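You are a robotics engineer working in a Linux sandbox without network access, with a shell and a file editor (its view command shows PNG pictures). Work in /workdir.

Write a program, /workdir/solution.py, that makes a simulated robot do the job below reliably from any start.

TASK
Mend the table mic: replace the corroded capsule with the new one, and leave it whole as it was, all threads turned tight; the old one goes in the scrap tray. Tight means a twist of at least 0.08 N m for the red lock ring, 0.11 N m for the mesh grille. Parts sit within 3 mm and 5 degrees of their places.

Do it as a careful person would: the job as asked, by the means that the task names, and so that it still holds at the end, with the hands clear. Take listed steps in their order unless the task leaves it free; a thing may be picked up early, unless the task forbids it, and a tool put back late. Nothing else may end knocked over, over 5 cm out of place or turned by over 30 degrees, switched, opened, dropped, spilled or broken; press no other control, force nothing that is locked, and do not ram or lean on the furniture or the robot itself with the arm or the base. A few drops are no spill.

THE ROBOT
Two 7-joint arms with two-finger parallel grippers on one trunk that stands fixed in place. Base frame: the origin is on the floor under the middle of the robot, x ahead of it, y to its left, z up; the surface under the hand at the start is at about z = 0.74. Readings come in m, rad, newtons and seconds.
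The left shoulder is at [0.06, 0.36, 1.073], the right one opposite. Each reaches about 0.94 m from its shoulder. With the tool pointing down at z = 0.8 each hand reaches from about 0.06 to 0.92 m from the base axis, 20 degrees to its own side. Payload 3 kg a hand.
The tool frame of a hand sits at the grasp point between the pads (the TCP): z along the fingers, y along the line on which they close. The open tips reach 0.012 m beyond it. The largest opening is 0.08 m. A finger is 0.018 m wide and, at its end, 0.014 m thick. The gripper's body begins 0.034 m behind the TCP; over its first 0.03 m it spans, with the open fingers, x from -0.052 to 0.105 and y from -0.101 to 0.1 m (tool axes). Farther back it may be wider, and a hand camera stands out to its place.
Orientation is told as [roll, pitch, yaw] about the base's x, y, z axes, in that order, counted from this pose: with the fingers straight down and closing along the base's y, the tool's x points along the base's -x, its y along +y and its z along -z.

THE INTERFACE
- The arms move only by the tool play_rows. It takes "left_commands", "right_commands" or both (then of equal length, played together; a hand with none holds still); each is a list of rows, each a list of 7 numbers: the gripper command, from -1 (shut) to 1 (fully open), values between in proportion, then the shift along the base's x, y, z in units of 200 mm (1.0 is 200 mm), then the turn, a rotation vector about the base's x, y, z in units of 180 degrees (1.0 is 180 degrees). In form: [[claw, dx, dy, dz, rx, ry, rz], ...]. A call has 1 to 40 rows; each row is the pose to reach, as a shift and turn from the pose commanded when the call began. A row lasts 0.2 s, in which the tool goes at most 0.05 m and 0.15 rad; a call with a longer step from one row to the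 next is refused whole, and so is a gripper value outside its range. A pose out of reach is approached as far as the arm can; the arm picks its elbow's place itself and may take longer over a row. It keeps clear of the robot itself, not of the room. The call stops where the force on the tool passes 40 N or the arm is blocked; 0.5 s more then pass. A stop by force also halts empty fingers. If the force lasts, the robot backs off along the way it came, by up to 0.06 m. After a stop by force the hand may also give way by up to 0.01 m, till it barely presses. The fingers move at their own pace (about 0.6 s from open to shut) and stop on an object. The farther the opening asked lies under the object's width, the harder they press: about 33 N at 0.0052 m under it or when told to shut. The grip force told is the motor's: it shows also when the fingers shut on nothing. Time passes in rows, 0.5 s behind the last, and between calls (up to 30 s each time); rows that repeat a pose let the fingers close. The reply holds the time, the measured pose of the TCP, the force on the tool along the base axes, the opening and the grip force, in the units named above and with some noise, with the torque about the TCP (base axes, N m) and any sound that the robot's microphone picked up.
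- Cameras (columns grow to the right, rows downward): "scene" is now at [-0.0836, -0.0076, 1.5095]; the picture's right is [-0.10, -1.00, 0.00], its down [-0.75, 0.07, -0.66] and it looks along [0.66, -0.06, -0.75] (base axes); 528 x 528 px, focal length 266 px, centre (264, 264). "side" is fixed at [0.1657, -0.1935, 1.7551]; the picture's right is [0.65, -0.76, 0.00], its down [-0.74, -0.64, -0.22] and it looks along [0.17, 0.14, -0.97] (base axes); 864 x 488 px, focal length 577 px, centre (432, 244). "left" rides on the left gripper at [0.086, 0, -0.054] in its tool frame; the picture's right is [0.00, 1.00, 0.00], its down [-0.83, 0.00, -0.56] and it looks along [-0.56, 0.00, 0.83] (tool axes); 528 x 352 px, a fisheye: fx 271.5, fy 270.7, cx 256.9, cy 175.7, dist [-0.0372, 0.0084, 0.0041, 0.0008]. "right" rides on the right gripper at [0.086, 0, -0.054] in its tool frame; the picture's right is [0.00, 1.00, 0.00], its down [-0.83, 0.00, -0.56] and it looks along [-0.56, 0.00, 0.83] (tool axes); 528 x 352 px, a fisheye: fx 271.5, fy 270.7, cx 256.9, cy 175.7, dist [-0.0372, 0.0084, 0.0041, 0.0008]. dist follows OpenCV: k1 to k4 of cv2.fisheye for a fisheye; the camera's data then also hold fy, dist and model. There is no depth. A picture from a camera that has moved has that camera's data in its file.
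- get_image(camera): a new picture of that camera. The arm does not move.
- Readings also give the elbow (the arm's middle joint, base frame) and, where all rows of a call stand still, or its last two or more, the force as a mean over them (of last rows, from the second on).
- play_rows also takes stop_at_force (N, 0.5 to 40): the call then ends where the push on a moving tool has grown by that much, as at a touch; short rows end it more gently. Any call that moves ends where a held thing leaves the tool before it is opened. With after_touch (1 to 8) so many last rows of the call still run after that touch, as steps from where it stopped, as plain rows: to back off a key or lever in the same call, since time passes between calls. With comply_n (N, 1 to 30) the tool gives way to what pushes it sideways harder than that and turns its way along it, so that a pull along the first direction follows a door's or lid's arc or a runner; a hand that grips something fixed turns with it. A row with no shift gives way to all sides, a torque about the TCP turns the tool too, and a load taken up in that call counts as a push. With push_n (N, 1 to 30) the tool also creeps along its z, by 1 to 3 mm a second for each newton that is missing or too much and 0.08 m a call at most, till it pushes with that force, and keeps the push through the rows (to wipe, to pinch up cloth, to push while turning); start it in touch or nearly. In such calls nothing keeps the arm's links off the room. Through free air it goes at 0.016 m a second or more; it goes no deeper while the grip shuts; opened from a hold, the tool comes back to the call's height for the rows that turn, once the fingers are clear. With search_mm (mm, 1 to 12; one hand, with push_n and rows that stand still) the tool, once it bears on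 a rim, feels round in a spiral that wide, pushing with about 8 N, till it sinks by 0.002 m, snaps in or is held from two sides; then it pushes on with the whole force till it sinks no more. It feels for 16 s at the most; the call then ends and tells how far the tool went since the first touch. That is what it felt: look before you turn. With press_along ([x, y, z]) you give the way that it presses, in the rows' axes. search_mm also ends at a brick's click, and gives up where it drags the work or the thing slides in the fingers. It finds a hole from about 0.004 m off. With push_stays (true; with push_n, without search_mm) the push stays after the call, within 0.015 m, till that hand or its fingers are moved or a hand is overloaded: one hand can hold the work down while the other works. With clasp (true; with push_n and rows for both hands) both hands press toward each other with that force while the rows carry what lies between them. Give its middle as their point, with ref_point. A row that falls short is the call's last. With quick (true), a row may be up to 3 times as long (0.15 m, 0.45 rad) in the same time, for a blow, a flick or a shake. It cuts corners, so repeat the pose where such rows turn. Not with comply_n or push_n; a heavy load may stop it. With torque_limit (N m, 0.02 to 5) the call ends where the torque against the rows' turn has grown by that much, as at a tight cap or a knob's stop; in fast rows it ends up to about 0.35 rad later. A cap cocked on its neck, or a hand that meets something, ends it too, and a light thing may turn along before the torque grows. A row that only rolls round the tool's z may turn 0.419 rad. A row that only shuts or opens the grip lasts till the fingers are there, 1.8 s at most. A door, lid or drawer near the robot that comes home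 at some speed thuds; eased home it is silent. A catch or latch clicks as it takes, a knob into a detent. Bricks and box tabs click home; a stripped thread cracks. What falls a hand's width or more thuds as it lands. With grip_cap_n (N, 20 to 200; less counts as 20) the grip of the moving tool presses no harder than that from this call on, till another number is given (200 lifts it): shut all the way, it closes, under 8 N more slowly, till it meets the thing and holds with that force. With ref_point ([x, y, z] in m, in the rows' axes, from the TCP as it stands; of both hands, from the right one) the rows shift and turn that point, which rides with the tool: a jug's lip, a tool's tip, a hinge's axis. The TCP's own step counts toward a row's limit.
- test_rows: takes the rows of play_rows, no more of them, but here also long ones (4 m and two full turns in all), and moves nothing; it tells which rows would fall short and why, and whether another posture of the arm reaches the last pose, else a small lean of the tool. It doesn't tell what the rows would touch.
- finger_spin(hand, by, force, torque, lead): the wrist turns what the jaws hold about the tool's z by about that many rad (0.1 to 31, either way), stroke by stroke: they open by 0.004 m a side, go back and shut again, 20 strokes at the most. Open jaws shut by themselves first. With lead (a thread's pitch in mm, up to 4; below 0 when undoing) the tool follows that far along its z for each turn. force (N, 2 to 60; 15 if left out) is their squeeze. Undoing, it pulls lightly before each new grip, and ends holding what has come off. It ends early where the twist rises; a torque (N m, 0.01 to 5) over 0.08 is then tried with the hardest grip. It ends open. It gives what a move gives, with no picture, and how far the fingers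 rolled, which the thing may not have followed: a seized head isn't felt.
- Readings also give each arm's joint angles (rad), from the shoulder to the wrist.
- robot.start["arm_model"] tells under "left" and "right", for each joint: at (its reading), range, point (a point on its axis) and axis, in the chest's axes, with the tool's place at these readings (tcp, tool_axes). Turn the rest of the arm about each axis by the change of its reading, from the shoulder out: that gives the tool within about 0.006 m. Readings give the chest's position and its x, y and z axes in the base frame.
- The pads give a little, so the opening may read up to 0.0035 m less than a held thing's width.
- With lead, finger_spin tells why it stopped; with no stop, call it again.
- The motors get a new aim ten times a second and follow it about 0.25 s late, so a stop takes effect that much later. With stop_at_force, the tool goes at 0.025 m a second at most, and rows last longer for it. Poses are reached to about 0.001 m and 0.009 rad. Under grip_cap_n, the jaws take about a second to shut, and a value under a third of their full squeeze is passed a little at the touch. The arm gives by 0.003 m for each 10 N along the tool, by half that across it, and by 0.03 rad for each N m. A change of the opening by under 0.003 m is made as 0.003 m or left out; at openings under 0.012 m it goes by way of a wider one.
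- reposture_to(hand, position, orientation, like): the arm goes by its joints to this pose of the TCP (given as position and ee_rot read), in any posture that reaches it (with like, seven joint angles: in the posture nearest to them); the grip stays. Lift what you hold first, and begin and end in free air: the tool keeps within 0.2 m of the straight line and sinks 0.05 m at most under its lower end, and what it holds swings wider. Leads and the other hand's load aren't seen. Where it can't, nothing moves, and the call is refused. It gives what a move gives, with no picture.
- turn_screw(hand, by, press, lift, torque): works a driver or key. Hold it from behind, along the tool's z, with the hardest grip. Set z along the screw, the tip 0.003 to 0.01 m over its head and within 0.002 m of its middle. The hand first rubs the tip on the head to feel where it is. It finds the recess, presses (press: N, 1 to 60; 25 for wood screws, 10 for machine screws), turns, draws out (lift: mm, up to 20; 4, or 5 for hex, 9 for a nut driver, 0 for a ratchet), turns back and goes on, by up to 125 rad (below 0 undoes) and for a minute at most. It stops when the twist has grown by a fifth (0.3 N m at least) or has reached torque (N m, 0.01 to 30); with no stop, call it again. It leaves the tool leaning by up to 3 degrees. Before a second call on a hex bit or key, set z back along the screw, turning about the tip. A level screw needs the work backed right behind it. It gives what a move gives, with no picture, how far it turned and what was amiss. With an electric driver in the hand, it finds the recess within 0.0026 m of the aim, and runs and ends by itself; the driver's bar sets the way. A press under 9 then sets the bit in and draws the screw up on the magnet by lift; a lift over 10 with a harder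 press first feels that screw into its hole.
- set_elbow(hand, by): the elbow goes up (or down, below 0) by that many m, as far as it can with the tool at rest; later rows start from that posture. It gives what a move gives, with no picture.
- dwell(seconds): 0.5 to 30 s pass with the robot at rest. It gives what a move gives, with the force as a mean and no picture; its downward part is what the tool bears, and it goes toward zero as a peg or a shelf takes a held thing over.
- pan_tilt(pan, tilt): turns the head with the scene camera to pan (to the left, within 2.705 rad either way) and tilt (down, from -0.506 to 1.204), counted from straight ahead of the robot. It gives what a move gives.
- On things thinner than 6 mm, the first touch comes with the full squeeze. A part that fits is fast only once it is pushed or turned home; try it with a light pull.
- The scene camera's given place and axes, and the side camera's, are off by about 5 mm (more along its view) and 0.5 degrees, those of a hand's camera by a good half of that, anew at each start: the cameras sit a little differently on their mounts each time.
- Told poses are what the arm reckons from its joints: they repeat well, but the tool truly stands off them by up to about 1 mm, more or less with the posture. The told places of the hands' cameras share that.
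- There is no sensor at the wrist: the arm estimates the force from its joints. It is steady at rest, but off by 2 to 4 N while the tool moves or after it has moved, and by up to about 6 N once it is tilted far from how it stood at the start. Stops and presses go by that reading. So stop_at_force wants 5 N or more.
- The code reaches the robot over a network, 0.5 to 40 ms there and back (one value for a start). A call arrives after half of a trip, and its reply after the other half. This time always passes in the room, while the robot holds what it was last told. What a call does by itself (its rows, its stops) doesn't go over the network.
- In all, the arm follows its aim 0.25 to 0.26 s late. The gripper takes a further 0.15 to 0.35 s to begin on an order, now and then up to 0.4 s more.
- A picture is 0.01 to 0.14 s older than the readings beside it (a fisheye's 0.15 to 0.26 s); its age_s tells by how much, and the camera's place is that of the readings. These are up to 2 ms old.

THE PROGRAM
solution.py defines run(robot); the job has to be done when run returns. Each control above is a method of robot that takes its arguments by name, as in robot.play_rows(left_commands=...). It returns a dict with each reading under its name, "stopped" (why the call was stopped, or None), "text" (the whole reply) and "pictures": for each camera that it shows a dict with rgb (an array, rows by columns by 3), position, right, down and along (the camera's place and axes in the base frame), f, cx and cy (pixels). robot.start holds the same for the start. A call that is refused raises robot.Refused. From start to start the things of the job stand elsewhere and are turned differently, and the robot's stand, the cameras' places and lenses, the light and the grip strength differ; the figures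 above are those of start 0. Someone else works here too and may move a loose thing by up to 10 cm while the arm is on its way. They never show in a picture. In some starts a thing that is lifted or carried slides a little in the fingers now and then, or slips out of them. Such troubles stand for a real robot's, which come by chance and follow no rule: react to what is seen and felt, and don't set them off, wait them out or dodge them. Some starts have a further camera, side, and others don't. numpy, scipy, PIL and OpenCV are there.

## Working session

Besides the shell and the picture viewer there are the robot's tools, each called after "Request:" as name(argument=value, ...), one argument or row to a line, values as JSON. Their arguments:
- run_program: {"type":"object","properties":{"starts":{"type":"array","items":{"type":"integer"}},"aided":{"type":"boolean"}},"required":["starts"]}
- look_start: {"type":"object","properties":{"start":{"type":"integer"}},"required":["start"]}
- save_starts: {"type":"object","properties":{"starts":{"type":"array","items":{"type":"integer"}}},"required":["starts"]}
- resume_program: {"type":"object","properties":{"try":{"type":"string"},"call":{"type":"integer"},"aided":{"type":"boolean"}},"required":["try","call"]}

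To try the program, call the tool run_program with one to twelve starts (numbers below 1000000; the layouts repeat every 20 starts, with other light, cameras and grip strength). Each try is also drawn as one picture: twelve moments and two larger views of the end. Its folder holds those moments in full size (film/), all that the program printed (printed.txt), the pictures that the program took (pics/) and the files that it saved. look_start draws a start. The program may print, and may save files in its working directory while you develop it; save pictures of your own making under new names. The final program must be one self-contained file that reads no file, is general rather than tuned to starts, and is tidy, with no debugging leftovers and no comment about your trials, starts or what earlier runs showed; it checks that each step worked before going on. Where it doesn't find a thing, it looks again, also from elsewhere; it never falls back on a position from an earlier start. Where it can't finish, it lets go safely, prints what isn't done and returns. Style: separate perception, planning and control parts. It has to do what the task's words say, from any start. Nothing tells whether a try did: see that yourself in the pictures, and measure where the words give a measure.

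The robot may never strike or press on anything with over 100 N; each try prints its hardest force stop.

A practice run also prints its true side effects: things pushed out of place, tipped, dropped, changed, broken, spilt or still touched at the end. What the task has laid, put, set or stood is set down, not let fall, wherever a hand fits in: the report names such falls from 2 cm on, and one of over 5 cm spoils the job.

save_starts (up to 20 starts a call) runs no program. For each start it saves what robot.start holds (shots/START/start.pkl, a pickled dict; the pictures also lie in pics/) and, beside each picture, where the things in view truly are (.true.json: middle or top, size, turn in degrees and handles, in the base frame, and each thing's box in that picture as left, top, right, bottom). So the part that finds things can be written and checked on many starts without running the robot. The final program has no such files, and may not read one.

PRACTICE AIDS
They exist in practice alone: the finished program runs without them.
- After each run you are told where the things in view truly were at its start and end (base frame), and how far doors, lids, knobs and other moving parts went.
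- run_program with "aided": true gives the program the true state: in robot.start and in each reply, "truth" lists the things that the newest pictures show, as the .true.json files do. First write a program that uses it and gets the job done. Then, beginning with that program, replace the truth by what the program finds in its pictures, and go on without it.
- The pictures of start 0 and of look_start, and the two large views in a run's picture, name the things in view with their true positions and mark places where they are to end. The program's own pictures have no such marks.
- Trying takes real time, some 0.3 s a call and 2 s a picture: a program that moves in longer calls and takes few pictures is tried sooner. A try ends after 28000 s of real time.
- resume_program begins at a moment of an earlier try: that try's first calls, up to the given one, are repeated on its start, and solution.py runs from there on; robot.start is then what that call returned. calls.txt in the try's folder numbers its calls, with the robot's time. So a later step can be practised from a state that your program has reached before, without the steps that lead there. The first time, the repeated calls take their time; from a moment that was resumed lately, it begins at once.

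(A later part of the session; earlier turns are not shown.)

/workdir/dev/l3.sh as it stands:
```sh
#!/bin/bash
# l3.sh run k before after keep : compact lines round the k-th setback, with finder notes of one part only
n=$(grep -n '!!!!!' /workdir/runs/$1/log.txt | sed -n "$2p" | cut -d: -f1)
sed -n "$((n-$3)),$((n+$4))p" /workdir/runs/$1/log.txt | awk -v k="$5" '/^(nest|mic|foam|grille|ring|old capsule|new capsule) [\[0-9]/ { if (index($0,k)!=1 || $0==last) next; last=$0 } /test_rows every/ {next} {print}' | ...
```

Request:
run_program(
  starts=[171,162,170,177,174,176,179,159],
  aided=true,
)

```text
start 171: the program ran to its end; ended at 921 s after 544 calls; force stops 0; side effects: none; picture: runs/027_start171/film.png
truly, at the start (base frame, m): new capsule middle [0.632, -0.15, 0.76], turned 146.0 degrees; mesh grille middle [0.47, 0.005, 0.868], turned -90.0 degrees; scrap tray top [0.625, 0.335, 0.753], turned -90.0 degrees; blue project board middle [0.53, 0.125, 0.75], turned -90.0 degrees; scrap tray middle [0.625, 0.335, 0.76], turned -90.0 degrees; table mic middle [0.47, 0.005, 0.8], turned -90.0 degrees; microphone leaflet middle [0.825, 0.125, 0.873], turned -90.0 degrees
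truly, at the end (base frame, m): new capsule middle [0.469, 0.003, 0.86], turned -52.0 degrees; mesh grille middle [0.469, 0.003, 0.868], turned -125.0 degrees; corroded capsule middle [0.628, 0.336, 0.771], turned -90.0 degrees; scrap tray top [0.625, 0.335, 0.753], turned -90.0 degrees; scrap tray middle [0.625, 0.335, 0.76], turned -90.0 degrees
truly, parts that move: seventh cooler louvre turns from 0 (shut) to 35 (open) degrees: 0 at the start, 0 to 0 on the way, 0 at the end; sixth cooler louvre turns from 0 (shut) to 35 (open) degrees: 0 at the start, 0 to 0 on the way, 0 at the end
Setback: the grille slipped out of the fingers
Setback: the new capsule slipped out of the fingers
Setback: the new capsule had to be moved for a better grip
The ring is tight at 0.37 N m.
Setback: the grille slipped out of the fingers
Setback: the grille does not go onto the mic
Setback: the grille slipped out of the fingers
The grille is tight at 0.55 N m.
The mic is mended.

start 162: the program ran to its end; ended at 736 s after 442 calls; force stops 0; side effects: mic old was dropped, not set down; picture: runs/027_start162/film.png
truly, at the start (base frame, m): new capsule middle [0.414, -0.297, 0.76], turned 146.0 degrees; mesh grille middle [0.32, -0.145, 0.868], turned -90.0 degrees; scrap tray top [0.475, 0.185, 0.753], turned -90.0 degrees; microphone leaflet middle [0.675, -0.025, 0.873], turned -90.0 degrees; table mic middle [0.32, -0.145, 0.8], turned -90.0 degrees; blue project board middle [0.38, -0.025, 0.75], turned -90.0 degrees; scrap tray middle [0.475, 0.185, 0.76], turned -90.0 degrees
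truly, at the end (base frame, m): new capsule middle [0.321, -0.147, 0.86], turned -100.0 degrees; mesh grille middle [0.321, -0.147, 0.868], turned -14.0 degrees; corroded capsule middle [0.461, 0.157, 0.771], turned -89.0 degrees; scrap tray top [0.475, 0.185, 0.753], turned -90.0 degrees; teal band t-shirt middle [0.627, 0.569, 0.776], its own corners (two of the hem, then the upper outer ends) [[0.623, 0.648, 0.745], [0.631, 0.576, 0.745], [0.529, 0.52, 0.745], [0.704, 0.624, 0.745]], the middle of its top edge [0.604, 0.485, 0.749], 21% lying open; shirt basket middle [0.618, 0.572, 0.785], turned 180.0 degrees; cooler cool button middle [0.648, -0.7, 0.76], slid to -0.0 (shut 0.0, open 0.001); cooler speed button middle [0.618, -0.731, 0.76], slid to -0.0 (shut 0.0, open 0.001); cooler swing button middle [0.677, -0.669, 0.76], slid to -0.0 (shut 0.0, open 0.001)
truly, parts that move: cooler cool button slides from 0 (shut) to 1 (open) mm: -0 at the start, -0 to -0 on the way, -0 at the end; cooler speed button slides from 0 (shut) to 1 (open) mm: -0 at the start, -0 to -0 on the way, -0 at the end; cooler swing button slides from 0 (shut) to 1 (open) mm: -0 at the start, -0 to -0 on the way, -0 at the end; seventh cooler louvre turns from 0 (shut) to 35 (open) degrees: 0 at the start, 0 to 0 on the way, 0 at the end
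Setback: the grille slipped out of the fingers
Setback: the old capsule slipped out of the fingers
Setback: the new capsule slipped out of the fingers
The ring is tight at 0.43 N m.
Setback: the grille slipped out of the fingers
The grille is tight at 0.23 N m.
The mic is mended.

start 170: the program ran to its end; ended at 564 s after 640 calls; force stops 0; side effects: none; picture: runs/027_start170/film.png
truly, at the start (base frame, m): new capsule middle [0.479, -0.105, 0.76], turned -49.0 degrees; mesh grille middle [0.37, 0.005, 0.868], turned -90.0 degrees; scrap tray top [0.525, 0.335, 0.753], turned -90.0 degrees; scrap tray middle [0.525, 0.335, 0.76], turned -90.0 degrees; microphone leaflet middle [0.725, 0.125, 0.873], turned -90.0 degrees; blue project board middle [0.43, 0.125, 0.75], turned -90.0 degrees; table mic middle [0.37, 0.005, 0.8], turned -90.0 degrees
truly, at the end (base frame, m): yellow foam liner middle [0.391, 0.12, 0.764], turned 19.0 degrees; new capsule middle [0.371, 0.006, 0.86], turned -53.0 degrees; red lock ring middle [0.371, 0.006, 0.852], turned -93.0 degrees; mesh grille middle [0.481, 0.142, 0.783], turned -38.0 degrees; corroded capsule middle [0.522, 0.324, 0.771], turned -88.0 degrees; scrap tray top [0.525, 0.335, 0.753], turned -90.0 degrees; blue project board middle [0.43, 0.125, 0.75], turned -90.0 degrees; table mic middle [0.371, 0.006, 0.8], turned -90.0 degrees; scrap tray middle [0.525, 0.335, 0.76], turned -90.0 degrees; microphone leaflet middle [0.725, 0.125, 0.873], turned -90.0 degrees; cooler power button middle [0.639, -0.613, 0.76], slid to -0.0 (shut 0.0, open 0.001); cooler speed button middle [0.668, -0.581, 0.76], slid to -0.0 (shut 0.0, open 0.001); cooler cool button middle [0.698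, -0.55, 0.76], slid to -0.0 (shut 0.0, open 0.001)
truly, parts that move: cooler power button slides from 0 (shut) to 1 (open) mm: -0 at the start, -0 to -0 on the way, -0 at the end; cooler speed button slides from 0 (shut) to 1 (open) mm: -0 at the start, -0 to -0 on the way, -0 at the end; cooler cool button slides from 0 (shut) to 1 (open) mm: -0 at the start, -0 to -0 on the way, -0 at the end
Setback: the left hand fell short of a pose
The ring is tight at 0.54 N m.
Setback: the foam slipped out of the fingers
Setback: no pose for the next step is within reach
Setback: no pose for the next step is within reach
Setback: no pose for the next step is within reach
Setback: no pose for the next step is within reach
Setback: no pose for the next step is within reach
Setback: no pose for the next step is within reach
Setback: no pose for the next step is within reach
Setback: no pose for the next step is within reach
Setback: no pose for the next step is within reach
Setback: no pose for the next step is within reach
Not done: the foam has not been fitted; the grille has not been fitted.

start 177: the program ran to its end; ended at 1013 s after 632 calls; force stops 0; side effects: none; picture: runs/027_start177/film.png
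truly, at the start (base frame, m): new capsule middle [0.534, -0.183, 0.76], turned -90.0 degrees; mesh grille middle [0.37, -0.095, 0.868], turned -90.0 degrees; scrap tray top [0.525, 0.235, 0.753], turned -90.0 degrees; microphone leaflet middle [0.725, 0.025, 0.873], turned -90.0 degrees; scrap tray middle [0.525, 0.235, 0.76], turned -90.0 degrees; blue project board middle [0.43, 0.025, 0.75], turned -90.0 degrees
truly, at the end (base frame, m): new capsule middle [0.368, -0.093, 0.86], turned -94.0 degrees; mesh grille middle [0.368, -0.093, 0.868], turned -37.0 degrees; corroded capsule middle [0.531, 0.237, 0.771], turned -93.0 degrees; scrap tray top [0.525, 0.235, 0.753], turned -90.0 degrees; teal band t-shirt middle [0.677, 0.619, 0.776], its own corners (two of the hem, then the upper outer ends) [[0.673, 0.698, 0.745], [0.681, 0.626, 0.745], [0.579, 0.57, 0.745], [0.754, 0.674, 0.745]], the middle of its top edge [0.654, 0.535, 0.749], 21% lying open; shirt basket middle [0.668, 0.622, 0.785], turned 180.0 degrees; cooler power button middle [0.639, -0.713, 0.76], slid to -0.0 (shut 0.0, open 0.001); scrap tray middle [0.525, 0.235, 0.76], turned -90.0 degrees; cooler speed button middle [0.668, -0.681, 0.76], slid to -0.0 (shut 0.0, open 0.001)
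truly, parts that move: cooler power button slides from 0 (shut) to 1 (open) mm: -0 at the start, -0 to -0 on the way, -0 at the end; cooler speed button slides from 0 (shut) to 1 (open) mm: -0 at the start, -0 to -0 on the way, -0 at the end; cooler swing button slides from 0 (shut) to 1 (open) mm: -0 at the start, -0 to -0 on the way, -0 at the end; cooler cool button slides from 0 (shut) to 1 (open) mm: -0 at the start, -0 to -0 on the way, -0 at the end
Setback: the foam slipped out of the fingers
Setback: the foam is not to be found
Setback: the new capsule had to be moved for a better grip
Setback: the new capsule slipped out of the fingers
Setback: the grille slipped out of the fingers
Setback: the new capsule slipped out of the fingers
The ring is tight at 0.30 N m.
The grille is tight at 0.41 N m.
The mic is mended.

start 174: the program ran to its end; ended at 762 s after 454 calls; force stops 0; side effects: none; picture: runs/027_start174/film.png
truly, at the start (base frame, m): new capsule middle [0.495, -0.368, 0.751], turned -154.0 degrees; mesh grille middle [0.32, -0.145, 0.868], turned -90.0 degrees; scrap tray top [0.475, 0.185, 0.753], turned -90.0 degrees; blue project board middle [0.38, -0.025, 0.75], turned -90.0 degrees; scrap tray middle [0.475, 0.185, 0.76], turned -90.0 degrees; microphone leaflet middle [0.675, -0.025, 0.873], turned -90.0 degrees; table mic middle [0.32, -0.145, 0.8], turned -90.0 degrees
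truly, at the end (base frame, m): new capsule middle [0.327, -0.138, 0.86], turned -42.0 degrees; mesh grille middle [0.327, -0.138, 0.868], turned 47.0 degrees; corroded capsule middle [0.472, 0.183, 0.771], turned -33.0 degrees; scrap tray top [0.475, 0.185, 0.753], turned -90.0 degrees; teal band t-shirt middle [0.627, 0.569, 0.776], its own corners (two of the hem, then the upper outer ends) [[0.623, 0.648, 0.745], [0.631, 0.576, 0.745], [0.529, 0.52, 0.745], [0.704, 0.624, 0.745]], the middle of its top edge [0.604, 0.485, 0.749], 21% lying open; shirt basket middle [0.618, 0.572, 0.785], turned 180.0 degrees; cooler cool button middle [0.648, -0.7, 0.76], slid to -0.0 (shut 0.0, open 0.001); cooler speed button middle [0.618, -0.731, 0.76], slid to -0.0 (shut 0.0, open 0.001); cooler swing button middle [0.677, -0.669, 0.76], slid to -0.0 (shut 0.0, open 0.001)
truly, parts that move: cooler cool button slides from 0 (shut) to 1 (open) mm: -0 at the start, -0 to -0 on the way, -0 at the end; cooler speed button slides from 0 (shut) to 1 (open) mm: -0 at the start, -0 to -0 on the way, -0 at the end; cooler swing button slides from 0 (shut) to 1 (open) mm: -0 at the start, -0 to -0 on the way, -0 at the end; cooler power button slides from 0 (shut) to 1 (open) mm: -0 at the start, -0 to -0 on the way, -0 at the end; seventh cooler louvre turns from 0 (shut) to 35 (open) degrees: 0 at the start, 0 to 0 on the way, 0 at the end; sixth cooler louvre turns from 0 (shut) to 35 (open) degrees: 0 at the start, 0 to 0 on the way, 0 at the end; fifth cooler louvre turns from 0 (shut) to 35 (open) degrees: 0 at the start, 0 to 0 on the way, 0 at the end
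Setback: the grille slipped out of the fingers
Setback: the foam slipped out of the fingers
Setback: the new capsule slipped out of the fingers
Setback: the ring slipped out of the fingers
The ring is tight at 0.44 N m.
The grille is tight at 0.25 N m.
The mic is mended.

start 176: the program ran to its end; ended at 1000 s after 604 calls; force stops 0; side effects: none; picture: runs/027_start176/film.png
truly, at the start (base frame, m): new capsule middle [0.476, -0.202, 0.76], turned 177.0 degrees; mesh grille middle [0.37, -0.095, 0.868], turned -90.0 degrees; scrap tray top [0.525, 0.235, 0.753], turned -90.0 degrees; microphone leaflet middle [0.725, 0.025, 0.873], turned -90.0 degrees; scrap tray middle [0.525, 0.235, 0.76], turned -90.0 degrees; table mic middle [0.37, -0.095, 0.8], turned -90.0 degrees
truly, at the end (base frame, m): new capsule middle [0.372, -0.094, 0.86], turned -27.0 degrees; mesh grille middle [0.372, -0.094, 0.868], turned -33.0 degrees; corroded capsule middle [0.527, 0.236, 0.771], turned -90.0 degrees; scrap tray top [0.525, 0.235, 0.753], turned -90.0 degrees; teal band t-shirt middle [0.677, 0.619, 0.776], its own corners (two of the hem, then the upper outer ends) [[0.673, 0.698, 0.745], [0.681, 0.626, 0.745], [0.579, 0.57, 0.745], [0.754, 0.674, 0.745]], the middle of its top edge [0.654, 0.535, 0.749], 21% lying open; shirt basket middle [0.668, 0.622, 0.785], turned 180.0 degrees; cooler power button middle [0.639, -0.713, 0.76], slid to -0.0 (shut 0.0, open 0.001); cooler speed button middle [0.668, -0.681, 0.76], slid to -0.0 (shut 0.0, open 0.001); scrap tray middle [0.525, 0.235, 0.76], turned -90.0 degrees
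truly, parts that move: cooler speed button slides from 0 (shut) to 1 (open) mm: -0 at the start, -0 to -0 on the way, -0 at the end; cooler power button slides from 0 (shut) to 1 (open) mm: -0 at the start, -0 to -0 on the way, -0 at the end; cooler swing button slides from 0 (shut) to 1 (open) mm: -0 at the start, -0 to -0 on the way, -0 at the end; cooler cool button slides from 0 (shut) to 1 (open) mm: -0 at the start, -0 to -0 on the way, -0 at the end
Setback: the ring slipped out of the fingers
Setback: the new capsule slipped out of the fingers
Setback: the ring slipped out of the fingers
The ring is tight at 0.24 N m.
Setback: the foam is not to be seen on its seat
Setback: the foam slipped out of the fingers
Setback: the foam is not to be found
The grille is tight at 0.51 N m.
The mic is mended.

start 179: the program ran to its end; ended at 981 s after 616 calls; force stops 1, the hardest at 40 N; side effects: mic old was dropped, not set down; picture: runs/027_start179/film.png
truly, at the start (base frame, m): new capsule middle [0.483, -0.136, 0.76], turned -142.0 degrees; mesh grille middle [0.37, 0.005, 0.868], turned -90.0 degrees; scrap tray top [0.525, 0.335, 0.753], turned -90.0 degrees; scrap tray middle [0.525, 0.335, 0.76], turned -90.0 degrees; microphone leaflet middle [0.725, 0.125, 0.873], turned -90.0 degrees; blue project board middle [0.43, 0.125, 0.75], turned -90.0 degrees; table mic middle [0.37, 0.005, 0.8], turned -90.0 degrees
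truly, at the end (base frame, m): new capsule middle [0.37, 0.008, 0.86], turned 46.0 degrees; mesh grille middle [0.37, 0.008, 0.868], turned 5.0 degrees; corroded capsule middle [0.525, 0.339, 0.771], turned -48.0 degrees; scrap tray top [0.525, 0.335, 0.753], turned -90.0 degrees; scrap tray middle [0.525, 0.335, 0.76], turned -90.0 degrees; cooler power button middle [0.639, -0.613, 0.76], slid to -0.0 (shut 0.0, open 0.001); cooler speed button middle [0.668, -0.582, 0.76], slid to -0.0 (shut 0.0, open 0.001); cooler cool button middle [0.698, -0.55, 0.76], slid to -0.0 (shut 0.0, open 0.001)
truly, parts that move: cooler power button slides from 0 (shut) to 1 (open) mm: -0 at the start, -0 to -0 on the way, -0 at the end; cooler speed button slides from 0 (shut) to 1 (open) mm: -0 at the start, -0 to -0 on the way, -0 at the end; cooler cool button slides from 0 (shut) to 1 (open) mm: -0 at the start, -0 to -0 on the way, -0 at the end; seventh cooler louvre turns from 0 (shut) to 35 (open) degrees: 0 at the start, 0 to 0 on the way, 0 at the end
Setback: the grille slipped out of the fingers
Setback: the foam slipped out of the fingers
Setback: the old capsule slipped out of the fingers
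Setback: the old capsule is no longer as it was
Setback: the old capsule slipped out of the fingers
Setback: the old capsule slipped out of the fingers
Setback: the old capsule slipped out of the fingers
Setback: the ring slipped out of the fingers
The ring is tight at 0.42 N m.
The grille is tight at 0.52 N m.
The mic is mended.

start 159: the program ran to its end; ended at 692 s after 431 calls; force stops 0; side effects: mic old was dropped, not set down; picture: runs/027_start159/film.png
truly, at the start (base frame, m): new capsule middle [0.483, -0.136, 0.76], turned -142.0 degrees; mesh grille middle [0.37, 0.005, 0.868], turned -90.0 degrees; scrap tray top [0.525, 0.335, 0.753], turned -90.0 degrees; microphone leaflet middle [0.725, 0.125, 0.873], turned -90.0 degrees; scrap tray middle [0.525, 0.335, 0.76], turned -90.0 degrees; table mic middle [0.37, 0.005, 0.8], turned -90.0 degrees
truly, at the end (base frame, m): new capsule middle [0.369, 0.003, 0.86], turned 50.0 degrees; mesh grille middle [0.369, 0.003, 0.868], turned -41.0 degrees; corroded capsule middle [0.527, 0.334, 0.771], turned -90.0 degrees; scrap tray top [0.525, 0.334, 0.753], turned -90.0 degrees; scrap tray middle [0.525, 0.334, 0.76], turned -90.0 degrees; cooler power button middle [0.639, -0.613, 0.76], slid to -0.0 (shut 0.0, open 0.001); cooler speed button middle [0.668, -0.582, 0.76], slid to -0.0 (shut 0.0, open 0.001); cooler cool button middle [0.698, -0.55, 0.76], slid to -0.0 (shut 0.0, open 0.001)
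truly, parts that move: cooler power button slides from 0 (shut) to 1 (open) mm: -0 at the start, -0 to -0 on the way, -0 at the end; cooler speed button slides from 0 (shut) to 1 (open) mm: -0 at the start, -0 to -0 on the way, -0 at the end; cooler cool button slides from 0 (shut) to 1 (open) mm: -0 at the start, -0 to -0 on the way, -0 at the end; seventh cooler louvre turns from 0 (shut) to 35 (open) degrees: 0 at the start, 0 to 0 on the way, 0 at the end
Setback: the foam slipped out of the fingers
Setback: the old capsule slipped out of the fingers
The ring is tight at 0.48 N m.
The grille is tight at 0.40 N m.
The mic is mended.
```

```bash
cd /workdir && cat /tmp/cand.out | cut -c1-700; for r in 162 159 179; do echo == $r; grep -n 'INJECT old\|T corroded\|=====.*\(old\|scrap\)\|!!.*old' runs/027_start$r/log.txt | cut -c1-100 | tail -14; done
```

```text
1009 3192
grille 898 good 390 [1.1 1.9] FALSE 60 [('start162/x023_left', np.float64(1.3), 223), ('start162/x029_left', np.float64(1.2), 156), ('start162/x051_left', np.float64(1.7), 19), ('start166/x031_left', np.float64(1.3), 20), ('start166/x051_right', np.float64(1.2), 230), ('start168/x017_left', np.float64(1.0), 231)] REST 19 [('start162/x021_left', np.float64(1.3), np.float64(0.84), 0, 180), ('start162/x059_left', np.float64(1.5), np.float64(0.84), 0, 180), ('start166/x039_left', np.float64(1.3), np.float64(0.92), 0, 180), ('start166/x043_right', np.float64(1.2), np.float64(0.84), 0, 180), ('start170/x042_left', np.float64(1.8), np.float64(0.74), 0, 180), ('start170/x044_left', np.float64(1.6), 
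foam 652 good 322 [1.4 1.8] FALSE 0 [] REST 7 [('start168/x074_left', np.float64(1.0), np.float64(1.36), 0, 90), ('start168/x096_left', np.float64(1.1), np.float64(1.36), 0, 90), ('start168/x182_left', np.float64(1.2), np.float64(1.36), 0, 90), ('start171/x031_left', np.float64(1.5), np.float64(1.76), 0, 90), ('start173/x069_right', np.float64(1.2), np.float64(1.92), 0, 90), ('start173/x070_right', np.float64(1.2), np.float64(1.92), 0, 90), ('start144/x059_left', np.float64(1.8), np.float64(1.4), 0, 90)] MISS 5 [('start168/x030_left', np.float64(-0.0), np.float64(0.59), 0), ('start178/x071_left', np.float64(-0.0), np.float64(0.56), 22), ('start178/x072_left', np.float64(-0.0), np.float64(0.5
ring 484 good 128 [1.5 2.3] FALSE 0 [] REST 8 [('start177/x049_right', np.float64(1.6), np.float64(1.32), 0, 180), ('start177/x050_right', np.float64(1.2), np.float64(1.31), 0, 180), ('start142/x030_right', np.float64(1.5), np.float64(1.63), 0, 180), ('start142/x033_right', np.float64(1.4), np.float64(1.63), 0, 180), ('start144/x048_right', np.float64(1.1), np.float64(1.69), 0, 180), ('start147/x034_right', np.float64(1.3), np.float64(1.52), 0, 180), ('start148/x030_right', np.float64(1.3), np.float64(1.42), 0, 180), ('start148/x031_right', np.float64(1.3), np.float64(1.41), 0, 180)] MISS 6 [('start162/x031_left', np.float64(0.1), np.float64(0.94), 0), ('start168/x045_left', np.float64(0.1),
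old capsule 578 good 146 [1.1 1.5] FALSE 8 [('start178/x060_right', np.float64(1.0), 47), ('start178/x096_right', np.float64(1.1), 25), ('start144/x063_right', np.float64(1.1), 48), ('start145/x056_right', np.float64(1.1), 50), ('start147/x052_right', np.float64(1.0), 54), ('start148/x041_right', np.float64(1.1), 48)] REST 7 [('start171/x043_left', np.float64(1.1), np.float64(1.05), 0, 180), ('start173/x039_left', np.float64(1.1), np.float64(1.05), 0, 180), ('start173/x045_left', np.float64(1.1), np.float64(1.06), 0, 180), ('start173/x046_left', np.float64(1.1), np.float64(0.78), 0, 180), ('start173/x051_left', np.float64(1.1), np.float64(1.05), 0, 180), ('start177/x036_left', np.float64(1.3
new capsule 580 good 319 [1.3 1.9] FALSE 0 [] REST 0 [] MISS 7 [('start166/x034_left', 0, np.float64(0.98), 98), ('start168/x079_left', np.float64(0.9), np.float64(1.07), 98), ('start168/x143_left', np.float64(1.0), np.float64(1.06), 98), ('start168/x165_left', np.float64(1.0), np.float64(1.06), 98), ('start168/x187_left', np.float64(0.9), np.float64(1.07), 98), ('start177/x034_left', np.float64(0.4), np.float64(1.01), 98), ('start177/x053_left', np.float64(0.4), np.float64(0.89), 98)]
== 162
132:      T corroded capsule [0.32, -0.144, 0.86] yaw -90.0 tilt 0
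180:      T corroded capsule [0.32, -0.146, 0.86] yaw -89.0 tilt 0
196:===== take_off ['old capsule']
212:      T corroded capsule [0.32, -0.146, 0.873] yaw -89.0 tilt 0
215:INJECT old capsule [0.459 0.153 0.901]
218:!!!!! the old capsule slipped out of the fingers
223:===== search ['old capsule']
226:      T corroded capsule [0.461, 0.157, 0.771] yaw -89.0 tilt 0
238:===== scrap []
== 159
127:      T corroded capsule [0.37, 0.005, 0.86] yaw -90.0 tilt 0
194:===== take_off ['old capsule']
212:      T corroded capsule [0.37, 0.004, 0.873] yaw -90.0 tilt 0
215:INJECT old capsule [0.527 0.336 0.9  ]
218:!!!!! the old capsule slipped out of the fingers
223:===== search ['old capsule']
226:      T corroded capsule [0.527, 0.336, 0.771] yaw -90.0 tilt 0
238:===== scrap []
251:      T corroded capsule [0.527, 0.334, 0.892] yaw -90.0 tilt 1
261:      T corroded capsule [0.527, 0.334, 0.771] yaw -90.0 tilt 0
== 179
354:!!!!! the old capsule slipped out of the fingers
359:===== search ['old capsule']
362:      T corroded capsule [0.525, 0.338, 0.771] yaw -49.0 tilt 0
375:===== scrap []
387:INJECT old capsule [0.526 0.337 0.848]
390:!!!!! the old capsule slipped out of the fingers
395:===== search ['old capsule']
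410:===== scrap []
421:INJECT old capsule [0.526 0.338 0.812]
424:!!!!! the old capsule slipped out of the fingers
429:===== search ['old capsule']
444:===== scrap []
458:      T corroded capsule [0.525, 0.339, 0.892] yaw -48.0 tilt 0
468:      T corroded capsule [0.525, 0.338, 0.771] yaw -48.0 tilt 0
```

```bash
cd /workdir && dev/l3.sh 027_start170 1 14 6 "xx" 200;  dev/l3.sh 027_start170 3 24 14 "foam" 180
```

```text
===== take_off ['ring']
#100 172.1 l 38 [0.3687, 0.0044, 0.9253] [122.2, -0.2, 0]  w 0.0476 g 0.0   
#101 173.2 l 1 [0.3688, 0.0044, 0.9253] [122.2, -0.2, 0]  w 0.0798 g 0.0   
#102 pic x022 left 
on mic ring 0.639 0.891 -0.045 [ 0.031  0.032 -0.545]
#103 175.7 l 1 [0.3688, 0.0044, 0.9253] [122.2, -0.2, 0]  w 0.0468 g 0.1   
#104 176.8 l 3 [0.3688, 0.0039, 0.8942] [122.2, -0.2, -0.1]  w 0.0468 g 0.1   
#105 178.9 l 8 [0.369, 0.0039, 0.8585] [122.2, 0.2, 0.2]  w 0.0468 g 0.0 SF  
#106 180.6 l 1 [0.3702, 0.0047, 0.8583] [122.2, 0.1, 0.2]  w 0.0316 g 32.2   
#107 182.2 l 5 [0.3703, 0.0048, 0.8584] [137.1, 0.1, 0.3]  w 0.0316 g 33.1   
#108 183.7 l 5 [0.3703, 0.0048, 0.8584] [152.2, 0, 0.2]  w 0.0316 g 32.9   
#109 187.6 l 17 [0.3701, 0.005, 0.8591] [45, 0.2, 0]  w 0.0316 g 32.5  ['left hand out of reach, approached as far as the arm can: row 17 (row 17: joint 1, 7 at its end (1 is at the shoulder); short b
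!!!!! the left hand fell short of a pose
#110 189.1 l 1 [0.3701, 0.0048, 0.859] [45.2, 0.2, 0]  w 0.0468 g 0.0   
#112 190.4 l 4 [0.3706, 0.0059, 0.9156] [45.2, 0.2, 0]  w 0.0468 g 0.1   
#114 194.7 l 18 [0.4201, 0.5081, 1.094] [-0.1, 0, -0.2]  w 0.0468 g 0.0   
#115 195.8 l 1 [0.4201, 0.5081, 1.094] [-0.1, 0, -0.2]  w 0.0798 g 0.1   
===== take_off ['ring']
#116 198.8 l 0 [0.4197, 0.5099, 1.0934] [0, -0.1, -0.1]  w 0.0798 g 0.1 {'hand': 'left', 'position': [0.4201, 0.51, 1.093], 'orientation': [0, 0, 0], 'like': [-0.4, -0.5, 0, 2.5, 0, 1.15, -0.4]}  
#337 test_rows left hand would fall short: row 2, 3, 4, 5, 6, 7 (row 2: joint 3, 6 at its end (1 is at the shoulder); short by 0.003 m and 0.052 rad; another posture of the arm rea
#338 test_rows left hand would fall short: row 2, 3, 4, 5, 6, 7, 8, 9 (row 2: joint 7 at its end (1 is at the shoulder); short by 0.0 m and 0.489 rad; another posture of the arm re
#339 test_rows left hand would fall short: row 2, 3, 4, 5, 6, 7, 8, 9, 10, 11 (row 2: joint 3, 7 at its end (1 is at the shoulder); short by 0.189 m and 0.419 rad; another posture 
#340 test_rows left hand would fall short: row 3, 4, 5 (row 3: joint 5, 6 at its end (1 is at the shoulder); short by 0.065 m and 0.227 rad; another posture of the arm reaches the 
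#341 test_rows left hand would fall short: row 2, 3, 4, 5, 6, 7 (row 2: joint 7 at its end (1 is at the shoulder); short by 0.0 m and 0.489 rad; another posture of the arm reaches 
#342 test_rows left hand would fall short: row 2, 3, 4, 5, 6, 7, 8 (row 2: joint 3, 7 at its end (1 is at the shoulder); short by 0.189 m and 0.419 rad; another posture of the arm 
#343 test_rows left hand would fall short: row 2, 3, 4, 5, 6, 7 (row 2: joint 3, 6 at its end (1 is at the shoulder); short by 0.005 m and 0.052 rad; another posture of the arm rea
#344 test_rows left hand would fall short: row 2, 3, 4, 5, 6, 7, 8, 9 (row 2: joint 7 at its end (1 is at the shoulder); short by 0.0 m and 0.489 rad; another posture of the arm re
#345 test_rows left hand would fall short: row 2, 3, 4, 5, 6, 7, 8, 9, 10, 11 (row 2: joint 3, 7 at its end (1 is at the shoulder); short by 0.189 m and 0.419 rad; another posture 
#346 test_rows left hand would fall short: row 3, 4, 5 (row 3: joint 5, 6 at its end (1 is at the shoulder); short by 0.045 m and 0.175 rad; another posture of the arm reaches the 
#347 test_rows left hand would fall short: row 2, 3, 4, 5, 6, 7 (row 2: joint 7 at its end (1 is at the shoulder); short by 0.0 m and 0.489 rad; another posture of the arm reaches 
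#348 test_rows left hand would fall short: row 2, 3, 4, 5, 6, 7, 8 (row 2: joint 3, 7 at its end (1 is at the shoulder); short by 0.189 m and 0.419 rad; another posture of the arm 
#349 test_rows left hand would fall short: row 3, 4, 5 (row 3: joint 5, 6 at its end (1 is at the shoulder); short by 0.051 m and 0.209 rad; another posture of the arm reaches the 
#350 test_rows left hand would fall short: row 2, 3, 4, 5, 6, 7 (row 2: joint 7 at its end (1 is at the shoulder); short by 0.0 m and 0.489 rad; another posture of the arm reaches 
#351 test_rows left hand would fall short: row 2, 3, 4, 5, 6, 7, 8 (row 2: joint 3, 7 at its end (1 is at the shoulder); short by 0.189 m and 0.419 rad; another posture of the arm 
#352 test_rows left hand would fall short: row 3, 4, 5, 6, 7 (row 3: joint 3, 6 at its end (1 is at the shoulder); short by 0.041 m and 0.593 rad; another posture of the arm reache
#353 test_rows left hand would fall short: row 2, 3, 4, 5, 6, 7, 8, 9 (row 2: joint 7 at its end (1 is at the shoulder); short by 0.0 m and 0.489 rad; another posture of the arm re
#354 test_rows left hand would fall short: row 2, 3, 4, 5, 6, 7, 8, 9, 10, 11 (row 2: joint 3, 7 at its end (1 is at the shoulder); short by 0.189 m and 0.419 rad; another posture 
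#355 test_rows left hand would fall short: row 3, 4, 5 (row 3: joint 5, 6 at its end (1 is at the shoulder); short by 0.053 m and 0.192 rad; another posture of the arm reaches the 
#356 test_rows left hand would fall short: row 2, 3, 4, 5, 6, 7 (row 2: joint 7 at its end (1 is at the shoulder); short by 0.0 m and 0.489 rad; another posture of the arm reaches 
#357 test_rows left hand would fall short: row 2, 3, 4, 5, 6, 7, 8 (row 2: joint 3, 7 at its end (1 is at the shoulder); short by 0.189 m and 0.419 rad; another posture of the arm 
#358 test_rows left hand would fall short: row 3, 4, 5, 6, 7 (row 3: joint 3, 6 at its end (1 is at the shoulder); short by 0.049 m and 0.611 rad; another posture of the arm reache
#359 test_rows left hand would fall short: row 2, 3, 4, 5, 6, 7, 8, 9 (row 2: joint 7 at its end (1 is at the shoulder); short by 0.0 m and 0.489 rad; another posture of the arm re
#360 test_rows left hand would fall short: row 2, 3, 4, 5, 6, 7, 8, 9, 10, 11 (row 2: joint 3, 7 at its end (1 is at the shoulder); short by 0.189 m and 0.419 rad; another posture 
!!!!! no pose for the next step is within reach
#361 548.8 l 1 [0.3902, 0.1208, 0.9274] [-44.7, -29, -0.3]  w 0.0302 g 0.8   
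#362 test_rows left hand would fall short: row 3, 4, 5 (row 3: joint 5, 6 at its end (1 is at the shoulder); short by 0.058 m and 0.209 rad; another posture of the arm reaches the 
#363 test_rows left hand would fall short: row 2, 3, 4, 5, 6, 7 (row 2: joint 7 at its end (1 is at the shoulder); short by 0.0 m and 0.489 rad; another posture of the arm reaches 
#364 test_rows left hand would fall short: row 2, 3, 4, 5, 6, 7, 8 (row 2: joint 3, 7 at its end (1 is at the shoulder); short by 0.189 m and 0.419 rad; another posture of the arm 
#365 test_rows left hand would fall short: row 2, 3, 4, 5, 6, 7 (row 2: joint 3, 6 at its end (1 is at the shoulder); short by 0.005 m and 0.052 rad; another posture of the arm rea
#366 test_rows left hand would fall short: row 2, 3, 4, 5, 6, 7, 8, 9 (row 2: joint 7 at its end (1 is at the shoulder); short by 0.0 m and 0.489 rad; another posture of the arm re
#367 test_rows left hand would fall short: row 2, 3, 4, 5, 6, 7, 8, 9, 10, 11 (row 2: joint 3, 7 at its end (1 is at the shoulder); short by 0.189 m and 0.419 rad; another posture 
#368 test_rows left hand would fall short: row 2, 3, 4, 5, 6, 7 (row 2: joint 3, 6 at its end (1 is at the shoulder); short by 0.003 m and 0.052 rad; another posture of the arm rea
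#369 test_rows left hand would fall short: row 2, 3, 4, 5, 6, 7, 8, 9 (row 2: joint 7 at its end (1 is at the shoulder); short by 0.0 m and 0.489 rad; another posture of the arm re
#370 test_rows left hand would fall short: row 2, 3, 4, 5, 6, 7, 8, 9, 10, 11 (row 2: joint 3, 7 at its end (1 is at the shoulder); short by 0.189 m and 0.419 rad; another posture 
#371 test_rows left hand would fall short: row 3, 4, 5 (row 3: joint 5, 6 at its end (1 is at the shoulder); short by 0.064 m and 0.227 rad; another posture of the arm reaches the 
#372 test_rows left hand would fall short: row 2, 3, 4, 5, 6, 7 (row 2: joint 7 at its end (1 is at the shoulder); short by 0.0 m and 0.489 rad; another posture of the arm reaches 
#373 test_rows left hand would fall short: row 2, 3, 4, 5, 6, 7, 8 (row 2: joint 3, 7 at its end (1 is at the shoulder); short by 0.189 m and 0.419 rad; another posture of the arm 
#374 test_rows left hand would fall short: row 3, 4, 5, 6, 7 (row 3: joint 5, 6 at its end (1 is at the shoulder); short by 0.033 m and 0.332 rad; another posture of the arm reache
```

```bash
cd /workdir && for r in 177 176; do echo == $r; grep -n 'INJECT foam\|T yellow\|=====.*foam\|!!.*foam\|on mic foam' runs/027_start$r/log.txt | cut -c1-100 | tail -22; done; dev/l3.sh 027_start176 4 22 0 "foam" 150;  dev/l3.sh 027_start171 5 50 0 "grille" 150 | grep -v "pic x\|^mating"
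```

```text
== 177
90:      T yellow foam liner [0.37, -0.095, 0.874] yaw -89.0 tilt 0
104:===== take_off ['foam']
113:on mic foam 0.885 0.980 0.543 [-0.192 -0.02   0.543]
121:      T yellow foam liner [0.37, -0.093, 0.886] yaw -89.0 tilt 0
124:INJECT foam [ 0.371 -0.095  0.9  ]
127:INJECT foam [0.43  0.233 0.92 ]
132:!!!!! the foam slipped out of the fingers
137:===== search ['foam']
140:      T yellow foam liner [0.37, -0.094, 0.874] yaw -89.0 tilt 0
244:!!!!! the foam is not to be found
254:===== search ['foam']
262:fallen on mic foam 2.089 [-0.388  0.84   0.655] 2.112
269:fallen on mic foam 2.050 [0.106 1.253 0.666] 0.930
270:===== take_off ['foam']
278:on mic foam 0.877 0.970 0.658 [-0.247  0.328  0.658]
288:      T yellow foam liner [0.37, -0.093, 0.886] yaw -89.0 tilt 0
293:      T yellow foam liner [0.436, 0.271, 0.916] yaw -89.0 tilt 0
304:      T yellow foam liner [0.436, 0.27, 0.764] yaw -89.0 tilt 0
706:===== put_on ['foam']
726:      T yellow foam liner [0.369, -0.095, 0.874] yaw -90.0 tilt 1
772:on mic foam 0.713 0.980 0.396 [ 0.044 -0.02  -0.104]
== 176
116:      T yellow foam liner [0.371, -0.094, 0.886] yaw -90.0 tilt 0
122:      T yellow foam liner [0.43, 0.269, 0.916] yaw -90.0 tilt 0
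127:INJECT foam [0.428 0.267 0.901]
135:      T yellow foam liner [0.429, 0.269, 0.764] yaw -90.0 tilt 0
484:===== put_on ['foam']
504:      T yellow foam liner [0.369, -0.094, 0.905] yaw -90.0 tilt 0
513:INJECT foam [ 0.37  -0.095  0.91 ]
517:      T yellow foam liner [0.369, -0.092, 0.883] yaw -93.0 tilt 14
553:on mic foam 0.518 0.623 9.978 [-0.23  -0.154 -1.522]
555:!!!!! the foam is not to be seen on its seat
560:===== search ['foam']
566:fallen on mic foam 2.060 [-1.67   2.098  9.66 ] 13.222
572:fallen on mic foam 2.002 [-1.579  2.325  9.894] 13.538
581:      T yellow foam liner [0.37, -0.091, 0.895] yaw -92.0 tilt 12
583:INJECT foam [ 0.368 -0.092  0.908]
588:      T yellow foam liner [0.372, -0.094, 0.874] yaw -96.0 tilt 0
590:!!!!! the foam slipped out of the fingers
595:===== search ['foam']
707:!!!!! the foam is not to be found
710:===== search ['foam']
716:fallen on mic foam 2.058 [ 0.583 -0.297  0.544] 1.648
722:fallen on mic foam 2.064 [ 1.132 -0.075  0.556] 0.680
mating 0.281 [0.632 0.694] [ -4.316   0.679 129.308  -0.58    0.233 129.84 ] [ 0.079 -0.002 -0.254]
   CHECK part-mic est [ -1.87    0.616 144.902] tilt 4.1 true (array([ -2.,   2., 134.]), 14)
#386 658.3 l 4 [0.3809, -0.0936, 0.9431] [-0.1, 9.1, 0]  w 0.0303 g 0.1   
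#387 pic x062 left 
#388 pic x063 right 
mating 0.268 [0.544 0.683] [ -1.513   0.285 132.302   0.589   0.14  129.908] [-0.499  0.011 -3.642]
   CHECK part-mic est [ -2.515   0.248 144.698] tilt 11.6 true (array([ -2.,   2., 134.]), 14)
#389 661.4 l 4 [0.3931, -0.0942, 0.9522] [0.2, 20.5, 0.2]  w 0.0303 g 0.1   
#390 662.5 l 3 [0.3932, -0.0934, 0.9408] [0.2, 21, 0.2]  w 0.0303 g 0.0 SF  
#391 666.6 l 18 [0.3938, -0.0937, 0.9152] [0.2, 21, 0.2]  w 0.0303 g 0.2 SF  
lowered False -4.207
#392 pic x064 right 
#393 667.6 l 1 [0.3938, -0.0936, 0.9153] [0.2, 21, 0.2]  w 0.0473 g 0.1   
#394 669.4 l 6 [0.4124, -0.0936, 0.9661] [0.2, 21, 0.2]  w 0.0473 g 0.0   
#395 pic x065 right 
on mic foam 0.518 0.623 9.978 [-0.23  -0.154 -1.522]
#397 674.3 r 22 [0.4198, -0.5097, 1.0929] [0.1, 0, 0.1]  w 0.0799 g 0.0   
!!!!! the foam is not to be seen on its seat
lowered True 11.134
#443 749.1 l 1 [0.4708, 0.0062, 0.8951] [-105.9, -56.4, 1.3]  w 0.0418 g 43.4   
#444 750.2 l 3 [0.4707, 0.007, 0.8953] [-105.7, -56.6, 1.4]  w 0.0418 g 43.5   
#445 751.4 l 11 [0.4708, 0.0064, 0.8951] [-105.5, -56.3, 1.4]  w 0.0418 g 43.6 SF ["stopped in row 4  force
lowered True 11.234
#446 752.2 l 1 [0.4707, 0.007, 0.8954] [-105.6, -56.6, 1.4]  w 0.0418 g 43.9   
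#447 753.3 l 3 [0.4708, 0.0066, 0.8953] [-105.5, -56.3, 1.2]  w 0.0418 g 43.9   
#448 754.5 l 3 [0.471, 0.0065, 0.8953] [-106, -56.3, 1]  w 0.0418 g 44.1   
#449 755.6 l 3 [0.4708, 0.0065, 0.8953] [-105.7, -56.3, 1.2]  w 0.0418 g 43.4   
#450 756.7 l 11 [0.4708, 0.0065, 0.8952] [-105.7, -56.3, 1.2]  w 0.0418 g 43.9 SF ["stopped in row 3  force
lowered True 11.334
#451 757.5 l 1 [0.4708, 0.0065, 0.8952] [-105.7, -56.3, 1.1]  w 0.0418 g 43.8   
INJECT grille [0.468 0.007 0.902]
#452 759.2 l 5 [0.4718, 0.0063, 0.9032] [-105.5, -56.3, 1]  w 0.0498 g 0.1   
#453 760.9 l 4 [0.4714, 0.0061, 0.9031] [-105.6, -56.3, 1.1]  w 0.0416 g 44.0   
#454 763.1 l 8 [0.4711, 0.0062, 0.9498] [-105.1, -56.3, 0.6]  w 0.0416 g 43.6   
      T yellow foam liner [0.47, 0.003, 0.874] yaw -94.0 tilt 0
      T new capsule [0.47, 0.003, 0.86] yaw -51.0 tilt 0
      T mesh grille [0.471, 0.004, 0.918] yaw -120.0 tilt 0
      T table mic [0.47, 0.003, 0.8] yaw -91.0 tilt 0
   CHECK part-mic est [  0.442   1.327 183.254] tilt 2.4 true (array([  1.,   1., 169.]), 0)
#457 766.2 l 3 [0.4714, 0.004, 0.9524] [-105.5, -54.3, 1.7]  w 0.0416 g 44.0   
#458 767.4 l 3 [0.4699, 0.004, 0.9515] [-106.2, -54.1, 2.5]  w 0.0416 g 43.8   
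      T mesh grille [0.47, 0.003, 0.92] yaw -119.0 tilt 2
   CHECK part-mic est [ -0.109  -1.04  185.469] tilt 0.9 true (array([  0.,   0., 171.]), 2)
#461 770.6 l 3 [0.4701, 0.0052, 0.9513] [-106.2, -54.8, 2]  w 0.0416 g 44.3   
#462 773.6 l 12 [0.4708, 0.0057, 0.903] [-106, -55, 1.7]  w 0.0416 g 43.7 SF ["stopped in row 12  force
#463 774.9 l 5 [0.4708, 0.0057, 0.903] [-106.1, -55, 1.7]  w 0.0416 g 43.9 SF ["stopped in row 4  force
#464 777.2 l 9 [0.4697, 0.0049, 0.9514] [-105.5, -54.9, 1.7]  w 0.0416 g 43.5   
#465 778.4 l 3 [0.4697, 0.0048, 0.9513] [-106, -54.9, 1.7]  w 0.0416 g 43.6   
#466 779.5 l 3 [0.4709, 0.0049, 0.9513] [-106, -54.9, 1.7]  w 0.0416 g 44.0   
   CHECK part-mic est [  1.461  -0.064 185.169] tilt 0.2 true (array([  2.,  -1., 170.]), 0)
#469 782.6 l 3 [0.4694, 0.0051, 0.9521] [-106, -54.9, 1.7]  w 0.0416 g 43.9   
#470 785.6 l 12 [0.469, 0.0057, 0.9032] [-105.4, -54.6, 1.6]  w 0.0416 g 44.3 SF ["stopped in row 12  force
#471 786.8 l 5 [0.469, 0.0057, 0.9032] [-105.4, -54.6, 1.6]  w 0.0416 g 43.4 SF ["stopped in row 3  force
!!!!! the grille does not go onto the mic
```

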